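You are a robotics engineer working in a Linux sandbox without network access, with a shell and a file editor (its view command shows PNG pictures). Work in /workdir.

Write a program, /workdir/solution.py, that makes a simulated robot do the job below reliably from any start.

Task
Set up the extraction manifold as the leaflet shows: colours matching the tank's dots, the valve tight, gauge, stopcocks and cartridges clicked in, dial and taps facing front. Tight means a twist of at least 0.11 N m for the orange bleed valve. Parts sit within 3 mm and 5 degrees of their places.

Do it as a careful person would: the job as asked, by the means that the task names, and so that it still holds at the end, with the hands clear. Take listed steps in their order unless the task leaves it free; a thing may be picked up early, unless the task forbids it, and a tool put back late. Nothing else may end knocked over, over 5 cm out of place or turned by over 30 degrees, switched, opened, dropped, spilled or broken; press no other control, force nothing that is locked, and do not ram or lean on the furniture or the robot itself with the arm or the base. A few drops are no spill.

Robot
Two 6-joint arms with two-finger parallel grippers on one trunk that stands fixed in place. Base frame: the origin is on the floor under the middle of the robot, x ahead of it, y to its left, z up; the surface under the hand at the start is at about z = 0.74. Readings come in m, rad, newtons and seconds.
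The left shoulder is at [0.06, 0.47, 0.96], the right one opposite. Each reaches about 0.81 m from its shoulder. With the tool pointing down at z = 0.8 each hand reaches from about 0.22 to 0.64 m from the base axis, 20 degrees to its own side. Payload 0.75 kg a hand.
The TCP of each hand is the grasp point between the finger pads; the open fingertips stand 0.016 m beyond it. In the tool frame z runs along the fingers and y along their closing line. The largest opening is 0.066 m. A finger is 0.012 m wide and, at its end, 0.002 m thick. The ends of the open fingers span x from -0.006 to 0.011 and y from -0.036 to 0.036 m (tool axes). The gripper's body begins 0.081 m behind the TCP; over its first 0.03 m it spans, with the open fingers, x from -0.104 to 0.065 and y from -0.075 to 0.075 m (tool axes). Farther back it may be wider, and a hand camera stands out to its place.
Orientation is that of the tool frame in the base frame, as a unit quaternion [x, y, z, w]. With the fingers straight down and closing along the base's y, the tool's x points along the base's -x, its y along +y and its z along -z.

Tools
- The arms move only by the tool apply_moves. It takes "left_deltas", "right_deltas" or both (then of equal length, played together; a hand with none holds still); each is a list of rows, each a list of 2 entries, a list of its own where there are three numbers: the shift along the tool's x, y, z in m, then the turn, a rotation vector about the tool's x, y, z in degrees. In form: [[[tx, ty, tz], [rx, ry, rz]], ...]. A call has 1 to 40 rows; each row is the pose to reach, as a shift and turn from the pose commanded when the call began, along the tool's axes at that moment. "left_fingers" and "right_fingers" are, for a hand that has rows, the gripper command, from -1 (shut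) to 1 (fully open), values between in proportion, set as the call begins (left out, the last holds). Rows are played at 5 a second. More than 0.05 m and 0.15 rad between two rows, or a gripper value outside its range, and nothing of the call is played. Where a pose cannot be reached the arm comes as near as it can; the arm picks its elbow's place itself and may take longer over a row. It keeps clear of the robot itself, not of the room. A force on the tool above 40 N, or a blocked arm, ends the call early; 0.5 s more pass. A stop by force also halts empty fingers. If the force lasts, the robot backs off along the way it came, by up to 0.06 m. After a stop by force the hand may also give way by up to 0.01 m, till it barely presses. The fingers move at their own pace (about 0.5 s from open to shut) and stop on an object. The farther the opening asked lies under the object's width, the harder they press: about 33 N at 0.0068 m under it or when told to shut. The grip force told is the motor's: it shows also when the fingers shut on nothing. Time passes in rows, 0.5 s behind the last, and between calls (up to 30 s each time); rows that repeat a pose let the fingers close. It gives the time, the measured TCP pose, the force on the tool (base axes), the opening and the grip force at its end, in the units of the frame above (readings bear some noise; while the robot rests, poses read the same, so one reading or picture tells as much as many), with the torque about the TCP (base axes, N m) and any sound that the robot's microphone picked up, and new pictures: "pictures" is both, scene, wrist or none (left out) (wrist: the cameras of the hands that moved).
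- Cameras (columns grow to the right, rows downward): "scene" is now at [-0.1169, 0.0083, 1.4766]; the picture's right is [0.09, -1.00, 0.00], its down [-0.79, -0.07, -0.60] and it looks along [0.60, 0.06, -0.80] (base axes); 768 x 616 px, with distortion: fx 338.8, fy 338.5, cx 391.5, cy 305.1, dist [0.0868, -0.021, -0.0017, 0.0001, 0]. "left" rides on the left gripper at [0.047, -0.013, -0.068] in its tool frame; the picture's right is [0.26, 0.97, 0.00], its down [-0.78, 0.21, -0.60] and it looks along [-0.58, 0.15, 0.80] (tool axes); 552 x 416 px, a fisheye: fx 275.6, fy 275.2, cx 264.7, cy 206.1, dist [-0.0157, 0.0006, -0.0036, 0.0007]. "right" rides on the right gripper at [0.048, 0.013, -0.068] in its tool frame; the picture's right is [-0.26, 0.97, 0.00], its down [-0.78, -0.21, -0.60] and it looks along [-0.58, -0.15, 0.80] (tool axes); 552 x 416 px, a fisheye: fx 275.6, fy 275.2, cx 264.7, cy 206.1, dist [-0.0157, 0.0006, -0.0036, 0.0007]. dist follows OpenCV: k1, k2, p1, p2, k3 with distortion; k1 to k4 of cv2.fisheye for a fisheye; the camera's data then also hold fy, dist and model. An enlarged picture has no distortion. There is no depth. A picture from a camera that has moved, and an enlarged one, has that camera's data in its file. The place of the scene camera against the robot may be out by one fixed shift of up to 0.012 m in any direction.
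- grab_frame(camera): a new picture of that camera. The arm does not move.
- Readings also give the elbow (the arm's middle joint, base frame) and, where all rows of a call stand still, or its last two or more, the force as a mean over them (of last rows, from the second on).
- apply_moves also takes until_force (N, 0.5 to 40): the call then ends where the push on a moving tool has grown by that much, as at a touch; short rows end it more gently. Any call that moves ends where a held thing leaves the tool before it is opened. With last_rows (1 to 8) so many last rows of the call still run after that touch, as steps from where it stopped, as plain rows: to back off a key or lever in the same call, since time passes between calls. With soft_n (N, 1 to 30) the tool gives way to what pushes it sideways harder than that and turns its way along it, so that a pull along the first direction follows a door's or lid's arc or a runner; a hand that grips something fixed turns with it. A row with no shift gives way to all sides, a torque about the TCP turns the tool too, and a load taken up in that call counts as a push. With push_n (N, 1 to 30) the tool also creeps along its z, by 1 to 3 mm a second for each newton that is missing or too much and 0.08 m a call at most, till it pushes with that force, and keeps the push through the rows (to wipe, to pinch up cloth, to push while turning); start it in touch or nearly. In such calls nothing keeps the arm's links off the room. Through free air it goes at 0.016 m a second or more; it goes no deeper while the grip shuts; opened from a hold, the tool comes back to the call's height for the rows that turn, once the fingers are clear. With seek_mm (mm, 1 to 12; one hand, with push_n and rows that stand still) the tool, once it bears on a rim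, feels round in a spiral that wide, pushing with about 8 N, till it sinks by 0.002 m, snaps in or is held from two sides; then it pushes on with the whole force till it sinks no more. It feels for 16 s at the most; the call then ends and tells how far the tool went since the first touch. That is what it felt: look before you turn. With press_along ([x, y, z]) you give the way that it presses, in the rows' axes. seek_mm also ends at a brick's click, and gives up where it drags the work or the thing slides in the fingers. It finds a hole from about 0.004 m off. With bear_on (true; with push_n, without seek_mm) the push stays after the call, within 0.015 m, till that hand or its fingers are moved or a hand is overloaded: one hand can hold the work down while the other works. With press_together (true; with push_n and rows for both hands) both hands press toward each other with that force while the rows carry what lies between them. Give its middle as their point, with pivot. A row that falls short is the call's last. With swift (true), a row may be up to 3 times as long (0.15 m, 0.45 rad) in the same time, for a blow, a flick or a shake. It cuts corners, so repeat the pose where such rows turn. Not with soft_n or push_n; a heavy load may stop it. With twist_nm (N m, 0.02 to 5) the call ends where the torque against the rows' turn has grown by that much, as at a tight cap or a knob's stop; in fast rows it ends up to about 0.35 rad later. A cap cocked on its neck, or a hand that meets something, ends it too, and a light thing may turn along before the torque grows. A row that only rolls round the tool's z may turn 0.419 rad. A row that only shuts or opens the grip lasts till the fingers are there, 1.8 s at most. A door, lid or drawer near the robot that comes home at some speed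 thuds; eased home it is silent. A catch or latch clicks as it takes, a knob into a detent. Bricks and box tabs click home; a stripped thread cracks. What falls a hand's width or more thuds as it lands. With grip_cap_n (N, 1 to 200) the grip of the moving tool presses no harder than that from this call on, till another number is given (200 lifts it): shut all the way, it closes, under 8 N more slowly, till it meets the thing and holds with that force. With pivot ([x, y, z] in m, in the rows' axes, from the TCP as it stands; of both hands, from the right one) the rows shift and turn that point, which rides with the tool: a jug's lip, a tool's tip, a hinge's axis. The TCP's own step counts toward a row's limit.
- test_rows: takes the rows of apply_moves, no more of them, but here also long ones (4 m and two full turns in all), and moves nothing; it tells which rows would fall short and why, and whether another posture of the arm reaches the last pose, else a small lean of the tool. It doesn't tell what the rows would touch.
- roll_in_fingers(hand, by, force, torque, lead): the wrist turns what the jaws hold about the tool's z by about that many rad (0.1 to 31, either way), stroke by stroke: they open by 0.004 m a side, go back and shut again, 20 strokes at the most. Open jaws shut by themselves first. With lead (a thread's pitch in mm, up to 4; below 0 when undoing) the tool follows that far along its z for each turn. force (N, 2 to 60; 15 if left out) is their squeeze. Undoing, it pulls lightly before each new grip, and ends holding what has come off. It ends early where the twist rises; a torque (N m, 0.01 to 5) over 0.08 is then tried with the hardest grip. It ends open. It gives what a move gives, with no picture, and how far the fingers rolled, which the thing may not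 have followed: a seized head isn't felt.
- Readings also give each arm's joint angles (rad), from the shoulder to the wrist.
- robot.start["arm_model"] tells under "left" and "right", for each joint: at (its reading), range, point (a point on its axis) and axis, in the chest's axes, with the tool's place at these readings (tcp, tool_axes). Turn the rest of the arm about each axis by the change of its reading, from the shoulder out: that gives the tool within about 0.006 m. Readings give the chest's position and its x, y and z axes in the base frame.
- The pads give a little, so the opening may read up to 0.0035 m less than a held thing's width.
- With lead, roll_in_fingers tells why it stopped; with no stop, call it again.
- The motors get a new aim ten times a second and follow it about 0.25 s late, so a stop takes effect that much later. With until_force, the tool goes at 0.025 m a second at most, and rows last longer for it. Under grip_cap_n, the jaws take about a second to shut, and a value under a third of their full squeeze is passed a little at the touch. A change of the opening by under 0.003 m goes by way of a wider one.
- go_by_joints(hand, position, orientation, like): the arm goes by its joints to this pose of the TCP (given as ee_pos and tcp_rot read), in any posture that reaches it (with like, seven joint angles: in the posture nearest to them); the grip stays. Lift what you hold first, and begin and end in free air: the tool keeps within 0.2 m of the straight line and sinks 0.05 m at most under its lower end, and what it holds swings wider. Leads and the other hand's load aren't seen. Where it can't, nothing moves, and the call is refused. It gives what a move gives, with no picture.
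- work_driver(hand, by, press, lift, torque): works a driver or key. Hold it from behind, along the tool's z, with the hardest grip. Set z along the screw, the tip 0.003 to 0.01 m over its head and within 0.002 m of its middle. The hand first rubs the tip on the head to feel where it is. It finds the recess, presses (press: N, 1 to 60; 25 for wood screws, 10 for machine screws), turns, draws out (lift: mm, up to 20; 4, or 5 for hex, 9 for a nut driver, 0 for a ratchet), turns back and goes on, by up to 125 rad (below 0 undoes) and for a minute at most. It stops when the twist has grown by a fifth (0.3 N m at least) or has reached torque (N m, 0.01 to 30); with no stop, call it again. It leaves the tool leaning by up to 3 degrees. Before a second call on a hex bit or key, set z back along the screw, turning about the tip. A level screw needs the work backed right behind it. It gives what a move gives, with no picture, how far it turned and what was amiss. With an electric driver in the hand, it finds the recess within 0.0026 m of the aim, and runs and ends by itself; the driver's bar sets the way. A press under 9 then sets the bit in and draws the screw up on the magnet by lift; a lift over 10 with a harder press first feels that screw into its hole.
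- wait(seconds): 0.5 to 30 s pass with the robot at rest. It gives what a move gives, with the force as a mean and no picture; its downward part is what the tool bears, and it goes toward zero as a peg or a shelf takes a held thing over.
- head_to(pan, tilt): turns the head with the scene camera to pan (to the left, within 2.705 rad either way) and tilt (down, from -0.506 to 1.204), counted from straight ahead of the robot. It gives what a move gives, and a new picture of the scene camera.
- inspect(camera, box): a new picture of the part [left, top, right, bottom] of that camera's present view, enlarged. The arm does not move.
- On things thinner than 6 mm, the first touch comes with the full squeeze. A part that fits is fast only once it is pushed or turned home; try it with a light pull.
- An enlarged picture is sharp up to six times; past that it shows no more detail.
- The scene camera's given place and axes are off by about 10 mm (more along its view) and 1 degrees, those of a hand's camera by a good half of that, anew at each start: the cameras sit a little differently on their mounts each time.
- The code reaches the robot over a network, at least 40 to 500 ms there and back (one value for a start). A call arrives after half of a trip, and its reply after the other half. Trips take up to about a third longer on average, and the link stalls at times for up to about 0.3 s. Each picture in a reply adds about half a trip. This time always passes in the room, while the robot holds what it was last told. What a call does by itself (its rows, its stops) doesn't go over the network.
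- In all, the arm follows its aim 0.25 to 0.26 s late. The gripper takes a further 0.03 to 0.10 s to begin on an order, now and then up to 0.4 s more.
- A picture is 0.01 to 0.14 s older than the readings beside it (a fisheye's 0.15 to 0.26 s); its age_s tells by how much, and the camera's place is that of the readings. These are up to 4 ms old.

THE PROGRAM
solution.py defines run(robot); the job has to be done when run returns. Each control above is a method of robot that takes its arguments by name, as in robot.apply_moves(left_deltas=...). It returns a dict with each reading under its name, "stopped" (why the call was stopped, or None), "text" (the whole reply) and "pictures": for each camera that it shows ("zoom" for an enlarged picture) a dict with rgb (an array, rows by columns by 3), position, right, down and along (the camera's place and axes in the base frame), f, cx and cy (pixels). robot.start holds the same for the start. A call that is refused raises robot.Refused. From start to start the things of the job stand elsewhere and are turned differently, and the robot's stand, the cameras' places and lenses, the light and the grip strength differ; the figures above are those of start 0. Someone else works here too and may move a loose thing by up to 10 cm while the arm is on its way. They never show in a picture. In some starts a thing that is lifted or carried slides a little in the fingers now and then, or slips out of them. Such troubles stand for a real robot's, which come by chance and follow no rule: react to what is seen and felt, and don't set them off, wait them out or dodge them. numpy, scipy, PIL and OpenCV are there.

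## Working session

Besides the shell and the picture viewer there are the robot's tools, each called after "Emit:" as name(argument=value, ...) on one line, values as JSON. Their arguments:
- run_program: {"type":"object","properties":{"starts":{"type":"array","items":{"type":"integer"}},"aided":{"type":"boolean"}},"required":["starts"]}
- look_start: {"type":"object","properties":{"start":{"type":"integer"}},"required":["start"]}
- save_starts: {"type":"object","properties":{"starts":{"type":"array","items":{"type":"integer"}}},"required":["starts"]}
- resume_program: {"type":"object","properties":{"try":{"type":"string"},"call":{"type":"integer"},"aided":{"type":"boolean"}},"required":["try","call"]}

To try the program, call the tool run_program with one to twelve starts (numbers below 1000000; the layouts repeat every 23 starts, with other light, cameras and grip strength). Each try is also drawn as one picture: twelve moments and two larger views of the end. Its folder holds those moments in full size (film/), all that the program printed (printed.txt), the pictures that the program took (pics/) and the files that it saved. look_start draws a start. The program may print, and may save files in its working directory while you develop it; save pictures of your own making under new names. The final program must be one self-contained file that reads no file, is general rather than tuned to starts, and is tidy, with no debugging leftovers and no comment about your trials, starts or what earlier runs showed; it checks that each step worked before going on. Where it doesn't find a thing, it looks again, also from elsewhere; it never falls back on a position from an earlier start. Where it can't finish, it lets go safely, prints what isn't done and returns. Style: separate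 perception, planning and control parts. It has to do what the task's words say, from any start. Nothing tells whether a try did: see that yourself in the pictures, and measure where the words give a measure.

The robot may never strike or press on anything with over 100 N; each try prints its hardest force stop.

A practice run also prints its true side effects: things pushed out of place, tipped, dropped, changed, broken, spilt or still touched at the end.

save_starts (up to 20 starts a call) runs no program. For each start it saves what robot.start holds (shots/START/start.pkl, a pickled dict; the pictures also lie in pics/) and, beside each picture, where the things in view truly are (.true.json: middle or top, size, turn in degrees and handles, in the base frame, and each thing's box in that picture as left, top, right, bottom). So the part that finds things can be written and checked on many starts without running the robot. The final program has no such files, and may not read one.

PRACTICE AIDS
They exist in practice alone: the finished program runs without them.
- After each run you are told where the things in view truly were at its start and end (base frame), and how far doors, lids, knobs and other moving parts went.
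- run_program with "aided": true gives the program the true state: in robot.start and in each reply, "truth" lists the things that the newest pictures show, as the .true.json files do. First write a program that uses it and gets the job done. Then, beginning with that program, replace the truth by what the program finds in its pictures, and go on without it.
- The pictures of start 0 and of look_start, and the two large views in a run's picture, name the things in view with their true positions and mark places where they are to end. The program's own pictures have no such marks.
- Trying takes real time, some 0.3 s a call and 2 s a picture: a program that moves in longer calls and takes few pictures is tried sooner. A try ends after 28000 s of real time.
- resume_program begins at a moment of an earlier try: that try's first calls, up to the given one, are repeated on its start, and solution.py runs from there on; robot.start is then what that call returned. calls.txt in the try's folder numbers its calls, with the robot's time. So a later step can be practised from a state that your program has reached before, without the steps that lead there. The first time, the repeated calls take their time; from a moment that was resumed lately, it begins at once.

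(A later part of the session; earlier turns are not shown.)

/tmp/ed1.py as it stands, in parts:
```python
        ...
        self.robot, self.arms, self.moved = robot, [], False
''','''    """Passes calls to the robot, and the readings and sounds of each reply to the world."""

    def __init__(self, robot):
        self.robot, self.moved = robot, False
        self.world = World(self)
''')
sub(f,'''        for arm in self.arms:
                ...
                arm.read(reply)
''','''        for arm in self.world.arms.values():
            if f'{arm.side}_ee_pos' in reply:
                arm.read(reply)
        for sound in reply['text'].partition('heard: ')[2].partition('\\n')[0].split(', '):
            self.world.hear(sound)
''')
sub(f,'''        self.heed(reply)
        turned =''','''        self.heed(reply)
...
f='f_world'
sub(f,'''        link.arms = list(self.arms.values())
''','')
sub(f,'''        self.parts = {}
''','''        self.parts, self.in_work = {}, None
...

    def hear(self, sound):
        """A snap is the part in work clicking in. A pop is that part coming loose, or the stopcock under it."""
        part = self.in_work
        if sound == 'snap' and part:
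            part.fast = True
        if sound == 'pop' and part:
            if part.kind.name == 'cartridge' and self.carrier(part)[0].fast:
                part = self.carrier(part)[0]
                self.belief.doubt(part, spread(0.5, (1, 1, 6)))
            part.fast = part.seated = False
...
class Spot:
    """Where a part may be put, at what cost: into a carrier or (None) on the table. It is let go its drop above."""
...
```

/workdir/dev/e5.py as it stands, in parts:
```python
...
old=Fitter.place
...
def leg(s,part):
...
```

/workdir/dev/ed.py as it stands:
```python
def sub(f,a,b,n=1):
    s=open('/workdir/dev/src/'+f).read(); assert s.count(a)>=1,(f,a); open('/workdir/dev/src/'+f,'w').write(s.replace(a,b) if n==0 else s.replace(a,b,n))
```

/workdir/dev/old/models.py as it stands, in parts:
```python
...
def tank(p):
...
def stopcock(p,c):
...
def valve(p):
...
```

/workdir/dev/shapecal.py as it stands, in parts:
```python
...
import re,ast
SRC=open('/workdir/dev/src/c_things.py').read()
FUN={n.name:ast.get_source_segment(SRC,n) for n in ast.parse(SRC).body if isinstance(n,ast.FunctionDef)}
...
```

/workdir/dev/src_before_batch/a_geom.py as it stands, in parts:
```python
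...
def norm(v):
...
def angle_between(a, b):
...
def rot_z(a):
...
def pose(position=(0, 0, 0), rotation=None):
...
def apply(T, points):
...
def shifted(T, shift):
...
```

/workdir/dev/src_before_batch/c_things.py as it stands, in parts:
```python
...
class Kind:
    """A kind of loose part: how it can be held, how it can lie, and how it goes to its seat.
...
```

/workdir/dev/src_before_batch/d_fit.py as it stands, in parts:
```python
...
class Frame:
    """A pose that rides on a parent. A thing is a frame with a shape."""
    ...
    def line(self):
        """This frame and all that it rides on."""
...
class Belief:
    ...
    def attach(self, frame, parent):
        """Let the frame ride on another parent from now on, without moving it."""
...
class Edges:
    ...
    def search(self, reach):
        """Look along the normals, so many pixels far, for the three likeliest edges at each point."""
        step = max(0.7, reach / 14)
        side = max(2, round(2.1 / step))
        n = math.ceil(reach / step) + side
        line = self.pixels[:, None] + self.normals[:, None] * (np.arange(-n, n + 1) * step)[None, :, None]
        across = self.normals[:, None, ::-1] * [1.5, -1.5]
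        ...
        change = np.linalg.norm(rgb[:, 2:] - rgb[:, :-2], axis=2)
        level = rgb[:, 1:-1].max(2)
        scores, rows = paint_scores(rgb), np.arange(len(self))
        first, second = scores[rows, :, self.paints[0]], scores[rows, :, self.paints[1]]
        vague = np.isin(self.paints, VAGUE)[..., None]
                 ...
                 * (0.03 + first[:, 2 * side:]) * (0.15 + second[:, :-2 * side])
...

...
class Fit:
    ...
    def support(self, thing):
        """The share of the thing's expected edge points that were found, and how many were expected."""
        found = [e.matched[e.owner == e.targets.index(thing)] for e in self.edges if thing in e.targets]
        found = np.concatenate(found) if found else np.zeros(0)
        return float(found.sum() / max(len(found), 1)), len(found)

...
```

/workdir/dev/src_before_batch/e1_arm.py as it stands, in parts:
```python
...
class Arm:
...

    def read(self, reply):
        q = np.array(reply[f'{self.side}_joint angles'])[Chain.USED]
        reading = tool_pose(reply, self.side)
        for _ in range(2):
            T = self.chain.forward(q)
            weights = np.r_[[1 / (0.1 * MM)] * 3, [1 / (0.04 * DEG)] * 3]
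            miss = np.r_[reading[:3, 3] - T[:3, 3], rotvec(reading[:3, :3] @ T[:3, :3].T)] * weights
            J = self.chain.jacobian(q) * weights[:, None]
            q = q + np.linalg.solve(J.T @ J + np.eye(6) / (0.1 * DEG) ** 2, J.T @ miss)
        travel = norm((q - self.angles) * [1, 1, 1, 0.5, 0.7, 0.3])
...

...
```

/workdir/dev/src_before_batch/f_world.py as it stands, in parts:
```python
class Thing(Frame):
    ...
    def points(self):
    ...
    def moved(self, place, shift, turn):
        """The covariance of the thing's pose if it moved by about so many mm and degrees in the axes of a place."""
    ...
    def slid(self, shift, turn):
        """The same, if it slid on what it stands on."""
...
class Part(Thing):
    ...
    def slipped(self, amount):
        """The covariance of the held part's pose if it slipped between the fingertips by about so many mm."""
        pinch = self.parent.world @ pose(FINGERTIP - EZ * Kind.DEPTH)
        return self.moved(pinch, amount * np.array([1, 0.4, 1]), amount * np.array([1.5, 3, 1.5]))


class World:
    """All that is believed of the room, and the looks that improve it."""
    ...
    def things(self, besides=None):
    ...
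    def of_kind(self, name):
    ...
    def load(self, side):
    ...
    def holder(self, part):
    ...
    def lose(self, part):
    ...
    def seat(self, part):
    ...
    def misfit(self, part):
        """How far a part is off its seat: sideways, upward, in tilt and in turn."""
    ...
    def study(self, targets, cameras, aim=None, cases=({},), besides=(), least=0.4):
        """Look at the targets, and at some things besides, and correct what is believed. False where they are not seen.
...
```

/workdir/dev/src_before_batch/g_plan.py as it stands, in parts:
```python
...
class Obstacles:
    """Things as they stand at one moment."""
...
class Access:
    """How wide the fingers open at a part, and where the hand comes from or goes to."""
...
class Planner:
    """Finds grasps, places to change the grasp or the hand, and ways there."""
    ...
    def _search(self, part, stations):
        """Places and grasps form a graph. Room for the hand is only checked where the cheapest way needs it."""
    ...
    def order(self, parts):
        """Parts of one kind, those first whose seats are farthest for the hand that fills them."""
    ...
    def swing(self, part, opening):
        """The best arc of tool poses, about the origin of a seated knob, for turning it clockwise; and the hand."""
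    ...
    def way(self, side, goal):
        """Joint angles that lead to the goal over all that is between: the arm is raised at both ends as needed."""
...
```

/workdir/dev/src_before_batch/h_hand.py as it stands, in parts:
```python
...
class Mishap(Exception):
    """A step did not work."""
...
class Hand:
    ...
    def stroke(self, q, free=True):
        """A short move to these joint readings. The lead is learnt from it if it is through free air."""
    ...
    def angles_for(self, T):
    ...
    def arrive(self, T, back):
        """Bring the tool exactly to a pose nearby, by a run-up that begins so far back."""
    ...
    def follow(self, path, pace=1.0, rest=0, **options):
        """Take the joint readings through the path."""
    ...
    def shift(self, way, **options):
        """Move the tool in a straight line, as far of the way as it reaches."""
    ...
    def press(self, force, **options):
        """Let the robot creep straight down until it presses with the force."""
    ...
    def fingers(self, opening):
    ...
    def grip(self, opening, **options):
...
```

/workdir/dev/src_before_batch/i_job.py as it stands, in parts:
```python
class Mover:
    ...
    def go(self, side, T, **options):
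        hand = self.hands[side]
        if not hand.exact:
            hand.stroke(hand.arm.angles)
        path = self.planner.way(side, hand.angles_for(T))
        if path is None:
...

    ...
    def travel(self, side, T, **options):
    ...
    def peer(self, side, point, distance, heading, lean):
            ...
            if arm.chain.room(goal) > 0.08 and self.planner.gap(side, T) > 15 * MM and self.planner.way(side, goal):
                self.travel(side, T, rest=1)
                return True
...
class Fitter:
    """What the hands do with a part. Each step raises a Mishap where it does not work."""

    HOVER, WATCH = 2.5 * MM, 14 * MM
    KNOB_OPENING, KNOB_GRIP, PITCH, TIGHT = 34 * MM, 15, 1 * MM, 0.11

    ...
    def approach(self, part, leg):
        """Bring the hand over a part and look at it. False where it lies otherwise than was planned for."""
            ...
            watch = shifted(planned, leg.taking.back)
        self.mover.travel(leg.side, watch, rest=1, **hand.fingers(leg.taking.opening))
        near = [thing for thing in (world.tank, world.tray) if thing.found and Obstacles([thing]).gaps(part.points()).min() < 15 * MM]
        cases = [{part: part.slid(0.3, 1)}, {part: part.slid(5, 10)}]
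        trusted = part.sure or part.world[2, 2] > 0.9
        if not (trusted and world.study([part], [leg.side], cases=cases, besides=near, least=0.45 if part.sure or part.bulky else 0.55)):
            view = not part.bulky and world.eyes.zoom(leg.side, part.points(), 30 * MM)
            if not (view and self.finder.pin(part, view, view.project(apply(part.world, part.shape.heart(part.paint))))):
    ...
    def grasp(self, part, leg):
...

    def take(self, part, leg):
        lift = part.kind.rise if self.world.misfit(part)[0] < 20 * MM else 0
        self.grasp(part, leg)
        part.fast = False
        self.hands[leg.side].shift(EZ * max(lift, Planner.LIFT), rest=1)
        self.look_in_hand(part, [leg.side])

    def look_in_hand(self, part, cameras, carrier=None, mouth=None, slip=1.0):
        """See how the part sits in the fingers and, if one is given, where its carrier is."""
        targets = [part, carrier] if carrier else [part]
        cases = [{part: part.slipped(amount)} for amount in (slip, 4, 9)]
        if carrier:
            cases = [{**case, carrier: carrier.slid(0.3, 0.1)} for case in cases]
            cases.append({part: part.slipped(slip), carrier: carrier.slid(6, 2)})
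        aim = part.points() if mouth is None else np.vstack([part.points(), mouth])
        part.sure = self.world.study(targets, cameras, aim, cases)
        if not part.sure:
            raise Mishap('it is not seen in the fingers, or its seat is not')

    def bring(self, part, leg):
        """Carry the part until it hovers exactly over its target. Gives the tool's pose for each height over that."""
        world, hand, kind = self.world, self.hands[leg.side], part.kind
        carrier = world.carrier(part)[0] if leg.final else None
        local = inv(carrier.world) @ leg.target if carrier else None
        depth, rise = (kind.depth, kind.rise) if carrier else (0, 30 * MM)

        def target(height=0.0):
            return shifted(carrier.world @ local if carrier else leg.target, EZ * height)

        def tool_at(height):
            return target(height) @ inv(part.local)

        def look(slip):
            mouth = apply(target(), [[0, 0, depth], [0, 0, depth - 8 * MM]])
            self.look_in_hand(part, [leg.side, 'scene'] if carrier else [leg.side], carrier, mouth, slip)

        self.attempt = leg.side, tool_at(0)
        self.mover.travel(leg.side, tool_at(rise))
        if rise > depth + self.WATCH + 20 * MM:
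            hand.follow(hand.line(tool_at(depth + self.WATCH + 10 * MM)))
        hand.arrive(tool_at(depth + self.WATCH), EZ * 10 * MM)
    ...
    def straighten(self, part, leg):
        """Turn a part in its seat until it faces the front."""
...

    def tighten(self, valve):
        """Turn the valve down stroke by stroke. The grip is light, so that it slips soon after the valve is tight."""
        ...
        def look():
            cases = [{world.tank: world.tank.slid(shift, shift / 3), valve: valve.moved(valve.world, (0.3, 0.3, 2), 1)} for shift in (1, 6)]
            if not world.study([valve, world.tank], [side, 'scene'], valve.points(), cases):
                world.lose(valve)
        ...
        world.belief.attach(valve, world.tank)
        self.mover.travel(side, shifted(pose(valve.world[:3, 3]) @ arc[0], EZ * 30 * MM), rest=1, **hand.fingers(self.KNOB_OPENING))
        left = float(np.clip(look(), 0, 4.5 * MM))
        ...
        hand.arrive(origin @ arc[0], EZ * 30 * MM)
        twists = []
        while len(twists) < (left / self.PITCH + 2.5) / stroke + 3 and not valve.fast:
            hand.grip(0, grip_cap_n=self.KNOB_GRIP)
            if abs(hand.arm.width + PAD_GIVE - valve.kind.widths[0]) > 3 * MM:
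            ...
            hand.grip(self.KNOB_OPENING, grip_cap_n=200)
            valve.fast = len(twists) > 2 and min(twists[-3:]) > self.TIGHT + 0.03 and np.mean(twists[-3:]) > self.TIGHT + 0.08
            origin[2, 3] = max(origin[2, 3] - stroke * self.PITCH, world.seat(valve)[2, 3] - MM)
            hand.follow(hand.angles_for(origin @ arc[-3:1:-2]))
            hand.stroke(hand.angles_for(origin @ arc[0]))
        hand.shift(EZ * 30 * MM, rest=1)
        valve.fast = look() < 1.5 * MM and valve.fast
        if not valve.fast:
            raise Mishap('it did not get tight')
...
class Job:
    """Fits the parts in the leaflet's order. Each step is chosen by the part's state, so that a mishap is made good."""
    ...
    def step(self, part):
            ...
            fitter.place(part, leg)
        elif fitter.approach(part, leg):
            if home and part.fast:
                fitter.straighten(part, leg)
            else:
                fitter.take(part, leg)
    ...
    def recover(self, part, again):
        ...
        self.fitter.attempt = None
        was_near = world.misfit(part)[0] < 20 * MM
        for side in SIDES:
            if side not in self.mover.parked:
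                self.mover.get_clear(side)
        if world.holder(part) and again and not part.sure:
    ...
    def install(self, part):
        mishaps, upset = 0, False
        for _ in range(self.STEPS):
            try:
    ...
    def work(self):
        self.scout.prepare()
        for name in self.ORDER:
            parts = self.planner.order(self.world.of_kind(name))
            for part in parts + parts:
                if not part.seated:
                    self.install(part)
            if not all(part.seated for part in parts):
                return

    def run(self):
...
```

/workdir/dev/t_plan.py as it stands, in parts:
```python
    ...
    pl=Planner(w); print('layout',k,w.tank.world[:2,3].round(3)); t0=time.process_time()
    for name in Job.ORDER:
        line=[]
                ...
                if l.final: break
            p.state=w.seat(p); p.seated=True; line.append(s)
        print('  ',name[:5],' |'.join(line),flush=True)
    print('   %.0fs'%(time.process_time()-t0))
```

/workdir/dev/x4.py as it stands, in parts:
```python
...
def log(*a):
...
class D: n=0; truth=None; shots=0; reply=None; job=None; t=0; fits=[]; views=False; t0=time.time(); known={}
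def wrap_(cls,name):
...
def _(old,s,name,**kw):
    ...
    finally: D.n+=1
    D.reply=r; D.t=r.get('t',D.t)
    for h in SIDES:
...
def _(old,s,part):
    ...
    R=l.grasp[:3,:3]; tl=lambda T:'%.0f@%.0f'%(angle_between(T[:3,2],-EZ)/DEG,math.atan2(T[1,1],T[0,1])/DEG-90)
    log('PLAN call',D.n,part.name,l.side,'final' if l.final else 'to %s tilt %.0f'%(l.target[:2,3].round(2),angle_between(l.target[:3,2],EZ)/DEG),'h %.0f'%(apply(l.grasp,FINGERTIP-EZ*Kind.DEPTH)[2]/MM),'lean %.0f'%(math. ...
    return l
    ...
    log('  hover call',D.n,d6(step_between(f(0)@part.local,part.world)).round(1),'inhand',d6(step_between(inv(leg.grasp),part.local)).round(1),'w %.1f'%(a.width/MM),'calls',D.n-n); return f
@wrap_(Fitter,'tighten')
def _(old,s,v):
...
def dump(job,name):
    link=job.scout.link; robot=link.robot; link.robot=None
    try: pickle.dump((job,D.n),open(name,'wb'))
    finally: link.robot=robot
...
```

```bash
cd /workdir; python - <<'EOF'
s=open('/tmp/ed1.py').read()
import re
s=re.sub(r"f='(\w+)'\n",r"f='\1.py'\n",s)
s=s.replace('''\'\'\'    """Passes calls to the robot, and the readings and sounds of each reply to the world."""

    def __init__(self, robot):
        self.robot, self.moved = robot, False
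        self.world = World(self)
''','''\'\'\'    """Passes calls to the robot, and each reply to a listener."""

    def __init__(self, robot):
        self.robot, self.listener, self.moved = robot, None, False
''')
s=s.replace('''\'\'\'        for arm in self.world.arms.values():
            if f'{arm.side}_ee_pos' in reply:
                arm.read(reply)
        for sound in reply['text'].partition('heard: ')[2].partition('\\\\n')[0].split(', '):
            self.world.hear(sound)
''','''\'\'\'        self.listener(reply)
''')
s=s.replace("""sub(f,'''        link.arms = list(self.arms.values())
''','')""","""sub(f,'''        link.arms = list(self.arms.values())
''','''        link.listener = self.read
''')""")
s=s.replace('''    def hear(self, sound):''','''    def read(self, reply):
        for side, arm in self.arms.items():
            if f'{side}_ee_pos' in reply:
                arm.read(reply)
        for sound in reply['text'].partition('heard: ')[2].partition('\\\\n')[0].split(', '):
            self.hear(sound)

    def hear(self, sound):''')
open('/tmp/ed1.py','w').write(s)
EOF
PYTHONPATH=dev python /tmp/ed1.py && sed -n 10,32p dev/src/h_hand.py; grep -n "heard" dev/src/f_world.py
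cat > /tmp/ed2.py <<'EOF'
from ed import sub
f='i_job.py'
sub(f,'''        if not hand.exact:
            hand.stroke(hand.arm.angles)
        path =''','''        path =''')
sub(f,'self.travel(side, T, rest=1)','self.travel(side, T)')
sub(f,'HOVER, WATCH = 2.5 * MM, 14 * MM','HOVER, WATCH = 3.5 * MM, 14 * MM')
sub(f,'34 * MM, 15, 1 * MM, 0.11','34 * MM, 18, 1 * MM, 0.11')
sub(f,'self.mover.travel(leg.side, watch, rest=1, **hand.fingers(leg.taking.opening))','self.mover.travel(leg.side, watch, **hand.fingers(leg.taking.opening))')
sub(f,'''        cases = [{part: part.slid(0.3, 1)}, {part: part.slid(5, 10)}]
        trusted = part.sure or part.world[2, 2] > 0.9
        if not (trusted and world.study([part], [leg.side], cases=cases, besides=near, least=0.45 if part.sure or part.bulky else 0.55)):
''','''        cases = [{part: part.slid(0.3, 1)}, {part: part.slid(0.3 if part.parent else 5, 10)}]
        trusted, least = part.sure or part.world[2, 2] > 0.9, 0.45 if part.sure or part.bulky else 0.55
        seen = trusted and world.study([part], [leg.side], cases=cases, besides=near + world.riders(part), least=least)
        if not (seen or part.fast or world.riders(part)):
''')
s=open('/workdir/dev/src/i_job.py').read()
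a=s.index('    def take(self, part, leg):'); b=s.index('    def tighten(self, valve):')
s=s[:a]+'''    def take(self, part, leg):
        self.grasp(part, leg)
        part.fast = False
        lift = part.kind.rise if self.world.misfit(part)[0] < 20 * MM else 0
        self.hands[leg.side].shift(EZ * max(lift, Planner.LIFT))
        self.look_in_hand(part, [leg.side], (1, 4, 9))

    def look_in_hand(self, part, cameras, slips, carrier=None, mouth=None):
        """See how the part sits in the fingers, after one of these slips, and where its carrier is if one is given."""
        targets = [part, carrier] if carrier else [part]
        cases = [{part: part.slipped(slip)} for slip in slips]
        if carrier:
            cases = [{**case, carrier: carrier.slid(0.3, 0.1)} for case in cases]
            cases.append({part: part.slipped(1), carrier: carrier.slid(6, 2)})
        aim = part.points() if mouth is None else np.vstack([part.points(), mouth])
        part.sure = self.world.study(targets, cameras, aim, cases)
        if not part.sure:
            raise Mishap('it is not seen in the fingers, or its seat is not')

    def bring(self, part, leg):
        """Carry the part until it hovers exactly over its spot. Gives the tool's pose for each height over that."""
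        hand, carrier, drop = self.hands[leg.side], leg.spot.carrier, leg.spot.drop
        spot = Frame(inv(carrier.world) @ leg.spot.place, carrier) if carrier else Frame(leg.spot.place)
        depth, rise = (part.kind.depth, part.kind.rise) if carrier else (0, 30 * MM)

        def tool_at(height):
            return shifted(spot.world, EZ * height) @ inv(part.local)

        def look():
            mouth = apply(spot.world, [[0, 0, depth], [0, 0, depth - 8 * MM]])
            self.look_in_hand(part, [leg.side, 'scene'] if carrier else [leg.side], (0.2, 1.5, 4, 9), carrier, mouth)

        self.attempt = leg.side, tool_at(0)
        self.mover.travel(leg.side, tool_at(rise))
        if rise > depth + self.WATCH + 20 * MM:
            hand.follow(hand.line(tool_at(depth + self.WATCH + 10 * MM)))
        hand.arrive(tool_at(depth + self.WATCH), EZ * 10 * MM)
        look()
        leaving = self.planner.leaving(leg.side, part, tool_at(drop), shifted(spot.world, EZ * drop), leg.width)
        if not leaving or leaving.cost > 6:
            raise Mishap('there is no room for the hand as it holds the part')
        for attempt in range(5):
            hand.arrive(tool_at(depth + self.HOVER), EZ * 10 * MM)
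            if attempt == 0 and carrier:
                look()
            if not carrier or norm((inv(spot.world) @ part.world)[:2, 3]) < 0.5 * MM:
                break
        return tool_at

    @staticmethod
    def lower(hand, tool_at, drop=0.0):
        """Let the part down until it bears lightly, or has only its drop to go. Gives how far short of that it stays."""
        def height():
            return hand.arm.tool.world[2, 3] - tool_at(drop)[2, 3]

        aim, step = height(), 8 * MM
        while aim > (0 if drop else -5 * MM) and height() - aim < (3.5 if aim >= 0 else 1.5) * MM:
            aim, step = max(aim - step, 0) if aim > 0 else aim - 1.7 * MM, 14 * MM
            hand.stroke(hand.angles_for(tool_at(drop + aim)), free=False)
        return height()

    @staticmethod
    def click(hand, part, tool_at):
        """Push a part until it snaps in. A cartridge gets small strokes first, which are gentlest on its stopcock."""
        for aim in np.array([2.5, 0, -1.5, -3, -5] if part.kind.name == 'cartridge' else []) * MM:
            hand.stroke(hand.angles_for(tool_at(aim)), free=False)
            if part.fast or hand.arm.tool.world[2, 3] - tool_at(0)[2, 3] > 5.5 * MM:
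                break
        for force in (9, 14):
            if not part.fast:
                hand.press(force, seek_mm=2.5)
        if not part.fast:
            raise Mishap('it did not click')

    def place(self, part, leg):
        hand, spot = self.hands[leg.side], leg.spot
        tool_at = self.bring(part, leg)
        if spot.final and part.kind.clicks:
            self.click(hand, part, tool_at)
        elif spot.final and part.name == 'valve':
            if self.lower(hand, tool_at) > 7.5 * MM:
                hand.arrive(tool_at(part.kind.depth + self.HOVER), EZ * 10 * MM)
                hand.press(8, seek_mm=2.5)
            if hand.arm.tool.world[2, 3] - tool_at(0)[2, 3] > 7.5 * MM:
                raise Mishap('it did not go down')
        elif self.lower(hand, tool_at, spot.drop) > min(4 * MM, 0.6 * (part.kind.depth - spot.drop) if spot.carrier else 1):
            raise Mishap('it did not go down')
        self.let_go(part, spot.carrier, max(hand.arm.tool.world[2, 3] - tool_at(0)[2, 3], 0) if spot.drop else 0)

    def let_go(self, part, carrier, fall=0.0):
        """Open the fingers, draw back, and see how the part stands after it has slid down so far."""
        world, side = self.world, self.world.holder(part)
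        hand, width = self.hands[side], world.arms[side].width + PAD_GIVE
        world.belief.attach(part, None)
        access = self.planner.leaving(side, part, hand.arm.tool.world, part.world, width)
        access = access or Access(width + 6 * MM, -hand.arm.tool.world[:3, 2] * Planner.BACK, 0)
        hand.grip(access.opening)
        part.state = shifted(part.state, -EZ * fall)
        hand.shift(access.back)
        cases = [{part: part.moved(part.world, shift, turn)} for shift, turn in ((1, (2, 2, 5)), (4, (8, 8, 15)))]
        if carrier:
            cases = [{**case, carrier: carrier.slid(0.7, 0.3)} for case in cases]
        besides = world.riders(part) + ([carrier] if carrier else [])
        if not (world.study([part], [side, 'scene'], cases=cases, besides=besides) or part.fast or world.riders(part)):
            world.lose(part)
            raise Mishap('it did not stay where it was put')

    def in_seat(self, part):
        """Whether the part is in its seat, though it may be turned there, or not be home."""
        aside, above, tilt, _ = self.world.misfit(part)
        if part.fast or self.world.riders(part):
            return aside < 10 * MM
        return aside < 2.2 * MM and abs(above) < (7 if part.name == 'valve' else 3) * MM and tilt < 4.5 * DEG

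    def press_home(self, part, leg):
        """Click in a part that stands in its seat: ease it up, turn it to the front, and press it down."""
        world, hand = self.world, self.hands[leg.side]
        self.grasp(part, leg)
        raised = shifted(world.as_seated(part, -world.misfit(part)[3]), EZ * 3.5 * MM) @ inv(part.local)
        for force in (5, 8, 12):
            for _ in range(2):
                hand.stroke(hand.angles_for(raised), free=False)
            hand.press(force)
            if part.fast:
                break
        self.let_go(part, world.carrier(part)[0])
        if not part.fast:
            raise Mishap('it did not click')

'''+s[b:]
open('/workdir/dev/src/i_job.py','w').write(s)
sub(f,'''            cases = [{world.tank: world.tank.slid(shift, shift / 3), valve: valve.moved(valve.world, (0.3, 0.3, 2), 1)} for shift in (1, 6)]
''','''            sunk = valve.moved(valve.world, (0.3, 0.3, 2), 1)
            cases = [{world.tank: world.tank.slid(shift, shift / 3), valve: sunk} for shift in (1, 6)]
''')
sub(f,'EZ * 30 * MM), rest=1, **hand.fingers(self.KNOB_OPENING))','EZ * 30 * MM), **hand.fingers(self.KNOB_OPENING))')
sub(f,'''        twists = []
        while len(twists) < (left / self.PITCH + 2.5) / stroke + 3 and not valve.fast:
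''','''        twists, needed = [], left / self.PITCH / stroke
        while len(twists) < needed + 2.5 / stroke + 3:
''')
sub(f,'''            valve.fast = len(twists) > 2 and min(twists[-3:]) > self.TIGHT + 0.03 and np.mean(twists[-3:]) > self.TIGHT + 0.08
''','''            last = np.array(twists[-3:]) - self.TIGHT
            if len(twists) > max(needed - 1, 2) and last.min() > 0.03 and last.mean() > 0.08:
                break
''')
sub(f,'''        hand.shift(EZ * 30 * MM, rest=1)
        valve.fast = look() < 1.5 * MM and valve.fast
''','''        hand.shift(EZ * 30 * MM)
        valve.fast = look() < 1.5 * MM and np.median(twists[-3:]) > self.TIGHT
''')
sub(f,'''        elif fitter.approach(part, leg):
            if home and part.fast:
                fitter.straighten(part, leg)
''','''        elif fitter.approach(part, leg):
            if world.riders(part) or (part.kind.clicks and fitter.in_seat(part) and abs(world.misfit(part)[3]) < 15 * DEG):
                fitter.press_home(part, leg)
''')
sub(f,'''        was_near = world.misfit(part)[0] < 20 * MM
''','''        was_near = world.misfit(part)[0] < 20 * MM
        if world.holder(part) and (part.fast or world.riders(part)):
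            self.fitter.let_go(part, world.carrier(part)[0])
''')
sub(f,'''        mishaps, upset = 0, False
''','''        self.world.in_work, mishaps, upset = part, 0, False
''')
sub(f,'''        for name in self.ORDER:
            parts = self.planner.order(self.world.of_kind(name))
            for part in parts + parts:
                if not part.seated:
                    self.install(part)
            if not all(part.seated for part in parts):
                return
''','''        earlier = []
        for name in self.ORDER:
            parts = self.planner.order(self.world.of_kind(name))
            for part in parts + parts:
                for each in [part, *earlier]:
                    if not each.seated:
                        self.install(each)
            earlier += parts
            if not all(part.seated for part in earlier):
                return
''')
f='f_world.py'
sub(f,'''        return self.moved(pinch, amount * np.array([1, 0.4, 1]), amount * np.array([1.5, 3, 1.5]))
''','''        rolled = self.moved(self.world, 0, (0, 0, 0 if self.kind.round or self.bulky else 4 * amount))
        return self.moved(pinch, amount * np.array([1, 0.4, 1]), amount * np.array([1.5, 3, 1.5])) + rolled
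''')
f='d_fit.py'
sub(f,'''        level = rgb[:, 1:-1].max(2)
''','''        level = rgb[:, 1:-1].max(2)
        self.shaded = (self.paints == ROBOT).any(0) & (level.max(1) < 0.25)
''')
sub(f,'''        """The share of the thing's expected edge points that were found, and how many were expected."""
        found = [e.matched[e.owner == e.targets.index(thing)] for e in self.edges if thing in e.targets]
''','''        """The share of the thing's edge points that were found, and their number. Those in the hand's shade may lack."""
        found = [e.matched[(e.owner == e.targets.index(thing)) & (e.matched | ~e.shaded)] for e in self.edges if thing in e.targets]
''')
EOF
PYTHONPATH=dev python /tmp/ed2.py
python - <<'EOF'
import re
s=open('/workdir/dev/x4.py').read()
s=s.replace("l.final","l.spot.final").replace("l.target","l.spot.place").replace("l.drop","l.spot.drop")
s=s.replace("angle_between(l.spot.place[:3,2],EZ)/DEG),","angle_between(l.spot.place[:3,2],EZ)/DEG)+(' SOCKET' if l.spot.carrier else ''),")
s=s.replace("D.reply=r; D.t","D.reply=r; D.t")
s=s.replace("@wrap_(Fitter,'tighten')","""@wrap_(Fitter,'press_home')
def _(old,s,part,leg):
    log('PRESS_HOME call',D.n,part.name,'fast',part.fast,'misfit',(np.array(s.world.misfit(part))/[MM,MM,DEG,DEG]).round(1)); old(s,part,leg)
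_click=Fitter.click
def click(hand,part,tool_at):
    n=D.n
    try: _click(hand,part,tool_at)
    finally: log('  click calls %d'%(D.n-n),'off',((hand.arm.tool.world-tool_at(0))[:3,3]/MM).round(1))
Fitter.click=staticmethod(click)
@wrap_(Fitter,'tighten')""")
s=s.replace("try: pickle.dump((job,D.n),open(name,'wb'))","try: pickle.dump((job,D.n),open(name,'wb'))")
open('/workdir/dev/x4.py','w').write(s)
s=open('/workdir/dev/t_plan.py').read()
s=s.replace("l.final","l.spot.final").replace("l.target","l.spot.place").replace("l.drop","l.spot.drop")
s=s.replace("p.state=l.spot.place","s+='' if l.spot.final else 'S' if l.spot.carrier else 'T%.0f'%(angle_between(l.spot.place[:3,2],EZ)/DEG); p.state=l.spot.place")
s=s.replace("    print('   %.0fs'","""    line=[]
    for p in w.of_kind('cartridge'): p.parent=w.carrier(p)[0]; p.state=w.carrier(p)[1]
    for p in w.of_kind('stopcock'):
        l=pl.leg(p)
        if l is None: line.append('NONE'); continue
        T=p.world@l.grasp; R=l.grasp[:3,:3]
        line.append('%s h%.0f %.0f@%.0f g%.1f c%.1f'%(l.side[0].upper(),apply(l.grasp,FINGERTIP-EZ*Kind.DEPTH)[2]/MM,math.atan2(-R[2,0],-R[2,2])/DEG,math.atan2(T[1,1],T[0,1])/DEG-90,(l.taking.opening-l.width)/2/MM,l.taking.cost))
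    print('   repair',' |'.join(line))
    print('   %.0fs'""")
s=s.replace("    for name in Job.ORDER:","    for name in os.environ.get('ORDER',' '.join(Job.ORDER)).split():")
s=s.replace("            p.state=w.seat(p); p.seated=True; line.append(s)","""            p.state=w.seat(p); p.seated=True; line.append(s)
            if name=='valve':
                side,arc=pl.swing(p,34*MM); line.append('swing %d lean %.0f elbow %.2f'%(len(arc),angle_between(arc[0][:3,2],-EZ)/DEG,w.arms[side].angles_for(pose(p.world[:3,3])@arc)[:,2].min()))""")
open('/workdir/dev/t_plan.py','w').write(s)
EOF
time dev/tp "0 2 5 7 9 11" "1 3 4 6 8 10"
```

```text
class Link:
    """Passes calls to the robot, and each reply to a listener."""

    def __init__(self, robot):
        self.robot, self.listener, self.moved = robot, None, False

    def call(self, name, **arguments):
        try:
            reply = getattr(self.robot, name)(**arguments)
        except self.robot.Refused as refusal:
            raise Mishap(f'the robot refused: {refusal}') from None
        self.listener(reply)
        self.moved = name not in ('wait', 'inspect')
        return reply

    def picture(self, camera, box):
        """A picture is older than the readings, so the robot rests before it is taken."""
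        if self.moved:
            self.call('wait', seconds=0.5)
        return self.call('inspect', camera=camera, box=box)['pictures']['zoom']

105:        for sound in reply['text'].partition('heard: ')[2].partition('\n')[0].split(', '):

layout 0 [0.488 0.06 ] ; valve  R10/1.7/1.3T0 L20/1.5/1.7 |swing 25 lean 20 elbow 1.16 ; gauge  R10/1.9/1.0 ; rack  L20/2.3/1.0 ; tube g R30/1.8/0.8v7 |b R30/1.6/0.9v14 |y R10/1.1/1.2T0 L20/1.4/1.2 |r R0/1.2/0.9T0 L10/1.2/1.1 ; lid  L40/1.3/1.5 ; stopc y R50/2.4/0.8 |g R30/2.1/0.7 |b R20/1.9/0.9 |r R60/2.4/0.8 ; cartr r R60/1.5/0.8 |y R50/1.3/0.9 |g R30/1.8/0.8 |b R75/1.4/1.1 ; repair L h17 75@15 g7.0 c0.0 |L h17 75@15 g7.0 c0.0 |R h17 75@-0 g7.0 c0.0 |L h17 75@-0 g7.0 c0.0 ; 73s
layout 2 [0.541 0.111] ; valve  R30/1.9/1.5T0 L30/1.5/1.7 |swing 23 lean 20 elbow 0.92 ; gauge  NONE ; rack  L25/2.4/1.1 ; tube b R10/0.9/1.1T0 L30/1.5/0.9v7 |g R10/1.2/1.1T0 L30/1.5/0.9 |y R20/1.0/1.4T0 L20/1.4/1.1 |r R10/1.1/1.1T0 L10/1.1/0.9 ; lid  L40/1.1/1.2 ; stopc b R40/2.3/0.8 |g L40/0.9/1.4 |y R30/1.2/1.6T90 L75/1.0/1.0 |r R30/2.2/1.1T90 L60/1.5/1.9 ; cartr y R75/1.7/0.7 |g R50/1.7/0.8 |b R40/1.2/0.8 |r R38/2.1/1.4T88 L60/1.3/1.0 ; repair L h17 75@14 g7.0 c0.0 |L h17 75@14 g7.0 c0.0 |L h17 75@14 g7.0 c0.0 |L h17 75@-1 g7.0 c0.0 ; 68s
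layout 5 [ 0.589 -0.039] ; valve  R10/1.6/1.0T0 L30/1.4/1.2 |swing 13 lean 30 elbow 0.89 ; gauge  R20/1.7/0.9 ; rack  L0/1.7/1.2T0 R40/1.2/0.9v4 ; tube r R50/1.3/0.7v21 |y R40/1.4/0.6v14 |g R30/1.4/0.8v7 |b R40/1.5/0.9v7 ; lid  L35/1.1/1.2T0 R50/1.5/1.2 ; stopc r R50/2.3/0.7 |y R50/1.5/0.9 |g R30/2.1/0.9 |b R60/1.8/1.4 ; cartr r R60/1.3/0.9 |y R50/1.4/0.9 |g R40/1.2/1.1 |b R30/1.6/1.0 ; repair L h17 75@-1 g7.0 c0.0 |R h17 75@14 g7.0 c0.0 |R h17 75@-16 g7.0 c0.0 |R h17 75@-16 g7.0 c0.0 ; 45s
layout 7 [0.485 0.06 ] ; valve  R12/2.0/1.5T63 L40/1.4/1.1 |swing 25 lean 20 elbow 1.18 ; gauge  R10/2.0/1.1 ; rack  L20/2.1/1.1 ; tube g R30/1.9/0.9v7 |b R30/1.7/0.9v14 |y R0/0.9/1.3T0 L20/1.3/1.2 |r R0/1.3/1.3T0 L10/1.1/1.1 ; lid  L30/1.3/1.3 ; stopc y R50/2.4/0.9 |g R30/1.5/1.0 |b R20/2.3/0.9 |r R60/2.4/0.8 ; cartr r R60/1.3/0.8 |y R50/1.4/0.9 |g R30/1.5/0.9 |b R20/1.8/0.8 ; repair L h17 75@15 g7.0 c0.0 |L h17 75@15 g7.0 c0.0 |R h17 75@0 g7.0 c0.0 |R h17 75@-15 g7.0 c0.0 ; 37s
layout 9 [0.538 0.013] ; valve  R10/1.8/1.2T0 L30/1.5/1.6 |swing 17 lean 10 elbow 0.84 ; gauge  R10/1.8/0.9 ; rack  L35/1.9/0.9v4 ; tube g R30/1.7/0.9v7 |y R10/1.1/1.1T0 L30/1.5/0.8 |b R30/1.6/0.8v14 |r R10/1.3/1.1T0 L30/1.5/0.9v7 ; lid  L45/1.4/1.2 ; stopc r R60/2.3/0.8 |y R50/2.4/1.0 |g R75/2.2/0.8 |b R20/2.0/0.9 ; cartr r R60/1.5/0.9 |y R50/1.3/0.9 |g R30/1.8/0.8 |b R30/1.7/1.1 ; repair L h17 75@14 g7.0 c0.0 |L h17 75@14 g7.0 c0.0 |R h17 75@-1 g7.0 c0.0 |R h17 75@-16 g7.0 c0.0 ; 34s
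layout 11 [ 0.585 -0.087] ; valve  R10/1.6/1.2T0 L30/1.5/1.0 |swing 11 lean 30 elbow 0.83 ; gauge  R10/1.5/0.9 ; rack  L0/1.8/1.2T0 R35/1.1/1.0 ; tube r R40/1.2/0.7v14 |y R40/1.5/0.9v7 |g R30/1.4/0.9 |b R30/1.4/1.0v7 ; lid  L40/1.1/1.2T0 R40/1.7/1.2 ; stopc r R40/2.2/0.8 |y R40/2.1/1.0 |g R20/2.0/0.8 |b R20/2.0/1.0 ; cartr r R50/1.3/1.0 |y R40/1.1/0.9 |g R30/1.7/1.0 |b R20/1.5/0.9 ; repair R h17 75@14 g7.0 c0.0 |R h17 75@-1 g7.0 c0.0 |R h17 75@-16 g7.0 c0.0 |R h17 75@-16 g7.0 c0.0 ; 23s
layout 1 [ 0.534 -0.091] ; valve  R10/1.9/1.2T0 L30/1.5/1.3 |swing 17 lean 30 elbow 0.91 ; gauge  R10/1.8/1.3 ; rack  L0/1.8/1.4T0 R25/1.1/1.1 ; tube r R30/1.7/0.8v7 |y R30/1.7/0.8 |g R20/1.6/1.1 |b R10/1.4/0.9 ; lid  L35/1.3/1.4T0 R30/1.4/1.3 ; stopc r R30/2.3/0.9 |y R30/2.1/1.1 |g R10/2.1/0.9 |b R20/1.9/1.3 ; cartr r R40/1.2/1.1 |y R30/1.5/1.0 |g R20/1.9/1.1 |b R20/1.8/1.2 ; repair R h17 75@0 g7.0 c0.0 |R h17 75@-15 g7.0 c0.0 |R h17 75@-15 g7.0 c0.0 |R h17 75@-15 g7.0 c0.0 ; 18s
layout 3 [ 0.479 -0.092] ; valve  R10/2.2/1.3T0 L30/1.6/1.5 |swing 19 lean 20 elbow 0.91 ; gauge  R10/2.0/1.5 ; rack  L0/2.0/1.2T0 R20/1.6/1.2 ; tube r R30/1.9/0.9 |y R20/1.8/0.9 |g R20/1.8/1.4 |b R10/1.6/1.2 ; lid  L50/2.0/1.1 ; stopc r R20/2.4/0.9 |y R20/2.4/1.1 |g R10/2.3/1.2 |b R10/2.4/1.4 ; cartr r R30/1.7/1.1 |y R20/2.1/1.0 |g R10/1.9/1.1 |b R10/1.9/1.3 ; repair L h17 75@1 g7.0 c0.0 |R h17 75@-14 g7.0 c0.0 |R h17 75@-14 g7.0 c0.0 |R h17 75@-14 g7.0 c0.0 ; 24s
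layout 4 [0.533 0.012] ; valve  R10/1.8/1.2T0 L30/1.5/1.6 |swing 17 lean 10 elbow 0.90 ; gauge  R10/1.7/1.0 ; rack  L35/1.9/1.0v4 ; tube g R30/1.7/0.9v7 |y R10/1.1/1.1T0 L30/1.5/0.8 |b R30/1.6/0.8v14 |r R10/1.3/1.1T0 L30/1.5/0.9v7 ; lid  L50/1.3/1.2 ; stopc y R50/1.8/1.0 |g R30/2.2/0.9 |b R20/2.2/0.9 |r R60/2.0/0.9v3S L20/0.8/1.0 ; cartr r R60/1.4/0.9 |y R50/1.3/1.0 |g R30/1.8/0.9 |b R90/1.2/1.2 ; repair L h17 75@15 g7.0 c0.0 |L h17 75@15 g7.0 c0.0 |R h17 75@-0 g7.0 c0.0 |R h17 75@-15 g7.0 c0.0 ; 53s
layout 6 [0.489 0.06 ] ; valve  R10/1.8/1.3T0 L20/1.5/1.7 |swing 25 lean 20 elbow 1.14 ; gauge  R10/2.0/1.0 ; rack  L25/2.1/1.1 ; tube g R30/1.9/0.8v7 |b R30/1.7/0.9v14 |y R0/0.9/0.9T0 L20/1.4/1.2 |r R0/1.3/0.9T0 L10/1.2/1.1 ; lid  L25/1.3/1.2 ; stopc y R50/2.5/0.8 |g R40/2.3/1.0 |b R20/2.2/0.9 |r R60/2.4/0.8 ; cartr r R60/1.4/0.8 |y R50/1.2/0.9 |g R30/1.5/0.8 |b R30/1.8/1.1 ; repair L h17 75@14 g7.0 c0.0 |L h17 75@14 g7.0 c0.0 |R h17 75@-1 g7.0 c0.0 |L h17 75@-1 g7.0 c0.0 ; 28s
layout 8 [ 0.532 -0.042] ; valve  R10/1.9/1.3T0 L30/1.6/1.5 |swing 20 lean 30 elbow 0.91 ; gauge  R10/1.8/1.1 ; rack  L0/1.5/1.4T0 R35/1.3/1.0 ; tube r R40/1.2/0.8v14 |y R30/1.6/0.7v7 |g R20/1.6/0.9 |b R20/1.5/0.8 ; lid  L30/1.2/1.2T0 R35/1.5/1.2 ; stopc r R75/1.7/1.2v3S R40/0.9/0.8 |y R40/1.8/1.1 |g R20/2.2/1.0 |b R10/2.2/0.8 ; cartr r R50/1.2/1.1 |y R40/1.2/1.0 |g R20/1.8/0.8 |b R20/1.8/1.0 ; repair L h17 75@1 g7.0 c0.0 |R h17 75@1 g7.0 c0.0 |R h17 75@-14 g7.0 c0.0 |R h17 75@-14 g7.0 c0.0 ; 38s
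layout 10 [ 0.536 -0.038] ; valve  R10/1.8/1.2T0 L30/1.5/1.4 |swing 18 lean 30 elbow 0.95 ; gauge  R10/1.8/1.1 ; rack  L10/1.6/1.2T0 R35/1.3/1.1v4 ; tube r R40/1.2/0.7v14 |y R40/1.2/0.8v7 |g R20/1.6/0.8 |b R20/1.5/0.8 ; lid  L35/1.2/1.4T0 R40/1.3/1.3 ; stopc r R40/2.4/0.8 |y R40/2.4/1.1 |g R20/2.2/0.9 |b R20/2.3/1.1 ; cartr r R50/1.3/1.0 |y R40/1.2/1.0 |g R30/1.8/1.1 |b R20/1.7/1.0 ; repair L h17 75@15 g7.0 c0.0 |L h17 75@-0 g7.0 c0.0 |R h17 75@-15 g7.0 c0.0 |R h17 75@-15 g7.0 c0.0 ; 29s
real	5m40.698s
user	9m35.247s
sys	0m6.136s
```

```bash
cd /workdir; cat > /tmp/ed3.py <<'EOF'
from ed import sub
f='g_plan.py'
sub(f,'''        """A stopcock cannot stand on the table, but it can wait in any free port of the lid, facing any way."""
        if part.kind.name != 'stopcock':
            return []
        obstacles, lid = Obstacles(self.world.things(part)), self.world.carrier(part)[0]
        seats = [self.world.seat(other) for other in self.world.of_kind('stopcock')]
        return [Spot(seat @ pose(rotation=rot_z(yaw)), self.DETOUR, lid, 3 * MM)
''','''        """A gauge or a stopcock cannot stand on the table, but it can wait in any free port of its kind, facing any way."""
        if part.kind.name not in ('gauge', 'stopcock'):
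            return []
        obstacles, carrier = Obstacles(self.world.things(part)), self.world.carrier(part)[0]
        seats = [self.world.seat(other) for other in self.world.of_kind(part.kind.name)]
        return [Spot(seat @ pose(rotation=rot_z(yaw)), self.DETOUR, carrier, 3 * MM)
''')
EOF
PYTHONPATH=dev python /tmp/ed3.py; ORDER="valve gauge" timeout 500 dev/tp "2" "11" | cut -c1-200; python - <<'EOF'
import json,glob
t=json.load(open(glob.glob('/workdir/shots/2/pics/*scene*.true.json')[0])); t=t if isinstance(t,list) else t['things']
print([x for x in t if 'gauge' in x['name']])
EOF
ls runs/033_start2/ | grep -i gauge | head; grep -n "gauge" runs/033_start2/log.txt | cut -c1-220 | head -20
```

```text
layout 2 [0.541 0.111] ; valve  R30/1.9/1.5T0 L30/1.5/1.7 |swing 23 lean 20 elbow 0.92 ; gauge  NONE ; repair NONE |NONE |NONE |NONE ; 2s
layout 11 [ 0.585 -0.087] ; valve  R10/1.6/1.2T0 L30/1.5/1.0 |swing 11 lean 30 elbow 0.83 ; gauge  R10/1.5/0.9 ; repair NONE |NONE |NONE |NONE ; 1s
[{'name': 'vacuum gauge', 'centre': [0.501, -0.441, 0.757], 'size': [0.042, 0.02, 0.06], 'yaw': 126.0, 'tilt': 63, 'foot_top_z': [0.724, 0.789], 'box': [605, 335, 628, 355]}]
gauge.pkl
v028_pin_gauge.jpg
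v029_gauge.jpg
v030_gauge.jpg
v031_gauge.jpg
v032_gauge.jpg
v033_gauge.jpg
v034_gauge.jpg
v035_gauge.jpg
v036_gauge.jpg
2:SURVEY call 29 tank [0.54  0.106 0.74 ] lost [] lying ['valve', 'gauge']
32:PLAN call 190 gauge right to [ 0.38 -0.  ] tilt 0 h 44 lean -10 pick 52@-54 put 10@-30 gap 7.0  0.3s
33:  v28 pin gauge True 0.64 0.66 0.22 0.28 0.66 [ 0.495 -0.443  0.756] err [-6.1 -1.9 -1.5] tilt 63/56
34:PLAN call 193 gauge right final h 44 lean 40 pick 16@-239 put 40@-270 gap 7.0  0.0s
35:  v29 ok 1/2 r gauge 65/120 f100 s4.4 [ 2.7 -2.5 -0.  -2.3 -4.4  1.4] err [-5.3 -2.5 -0.5] tilt 63/58 alt 0.65 0.66
36:  v30 ok 1/3 r gauge 51/95 f92 s2.9 [ 1.8 -0.  -1.  -0.1  0.3  0.9] err [-5.7 -2.8 -1.2] tilt 63/59 alt 0.51 0.51 0.52
37:  v31 ok 1/4 r+s gauge 38/116,57/61 tank 76/96,86/43 f80 s2.5 [-0.3 -2.  -0.3 -3.3  0.6  0. ] err [-2.1 -3.2 -0.2] tilt 4/3 yaw -180/0.6 alt 0.45 0.44 0.44 0.45
38:  v33 ok 1/4 r+s gauge 43/130,49/63 tank 63/105,87/38 f79 s3.9 [ 0.2  1.5  0.1  2.3 -0.3 -0.1] err [-2.  -3.1  1.2] tilt 1/2 yaw 179/-0.1 alt 0.45 0.44 0.45 0.45
41:  v35 ok 1/2 r+s gauge 67/94,55/74 tank 81/70,100/22 f50 s2.4 [ 0.6 -0.4  0.1  1.4 -0.1 -1.1] err [-1.5 -2.5 -0. ] tilt 0/2 yaw 179/-1.3 alt 0.62 0.62
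42:SEATED call 216 t 459 real 524 gauge misfit 1.7 -0.3 2.3 -1.3 [0.535, -0.048, 0.811] 89.0 0
```

```bash
cd /workdir; cat > /tmp/ed3.py <<'EOF'
from ed import sub
sub('c_things.py','''        self.steady = [R for R in self.rests if -0.9 < R[2, 2] < (0.9 if self.clicks else 2)]
''','''        self.wobble = {'gauge': 3, 'stopcock': 7, 'cartridge': 14}.get(name, 0)
''')
f='g_plan.py'
sub(f,"best, rests = self._search(part, []), part.kind.steady","best, rests = self._search(part, []), [R for R in part.kind.rests if R[2, 2] > -0.9]")
sub(f,"self.DETOUR + 0.5 * (R[2, 2] < 0.9)))","self.DETOUR + (0.5 if R[2, 2] < 0.9 else part.kind.wobble)))")
sub(f,"A gauge or a stopcock cannot stand on the table, but","A gauge or a stopcock hardly stands on the table, but")
EOF
PYTHONPATH=dev python /tmp/ed3.py; ORDER="valve gauge" timeout 500 dev/tp "2" "11" | cut -c1-200; cat dev/lib.py | head -60; ls runs/033_start*/view*.pkl | wc -l
```

```text
layout 2 [0.541 0.111] ; valve  R30/1.9/1.5T0 L30/1.5/1.7 |swing 23 lean 20 elbow 0.92 ; gauge  R10/2.0/0.8T0 R30/0.9/0.8 ; repair NONE |NONE |NONE |NONE ; 2s
layout 11 [ 0.585 -0.087] ; valve  R10/1.6/1.2T0 L30/1.5/1.0 |swing 11 lean 30 elbow 0.83 ; gauge  R10/1.5/0.9 ; repair NONE |NONE |NONE |NONE ; 0s
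import glob,os,sys,pickle,time,json
_src=''.join(open(f).read() for f in sorted(glob.glob('/workdir/dev/src/*.py')))
_fn='/tmp/_lib_%d.py'%(__import__('zlib').crc32(_src.encode())); os.path.exists(_fn) or open(_fn,'w').write(_src)
exec(compile(_src,_fn,'exec'))
sys.path.insert(0,'/workdir/dev')
from mont import mont
np.set_printoptions(suppress=True,linewidth=170,precision=4)
def campose(p): return pose(p['position'],Rotation.from_matrix(np.array([p['right'],p['down'],p['along']]).T).as_matrix())
def rpose(r,s): return pose(r[s+'_ee_pos'],Rotation.from_quat(r[s+'_tcp_rot']).as_matrix())
def d6(v): return np.r_[v[:3]/MM,v[3:]/DEG].round(2)
def draw(view,targets,things,fit=None,s=1,spacing=5):
    im=np.ascontiguousarray((view.image[:,:,::-1]*255).clip(0,255).astype(np.uint8))
    if s!=1: im=cv2.resize(im,None,fx=s,fy=s,interpolation=cv2.INTER_CUBIC)
    e=None
    if fit is not None:
        for x in fit.edges:
            if x.view is view: e=x
    if e is None: e=Edges(view,targets,things,spacing); ok=np.ones(len(e),bool)
    else: ok=e.matched
    px=e.pixels
    if len(e): 
        for k,t in enumerate(e.targets):
            m=e.owner==k; px[m]=view.project(apply(t.world,e.own[m]))
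    for p,o in zip(px,ok):
        cv2.circle(im,tuple((((p+0.5)*s-0.5)*16).round().astype(int)),18,(255,0,255) if o else (255,255,0),-1,cv2.LINE_AA,4)
    return im
1379
```

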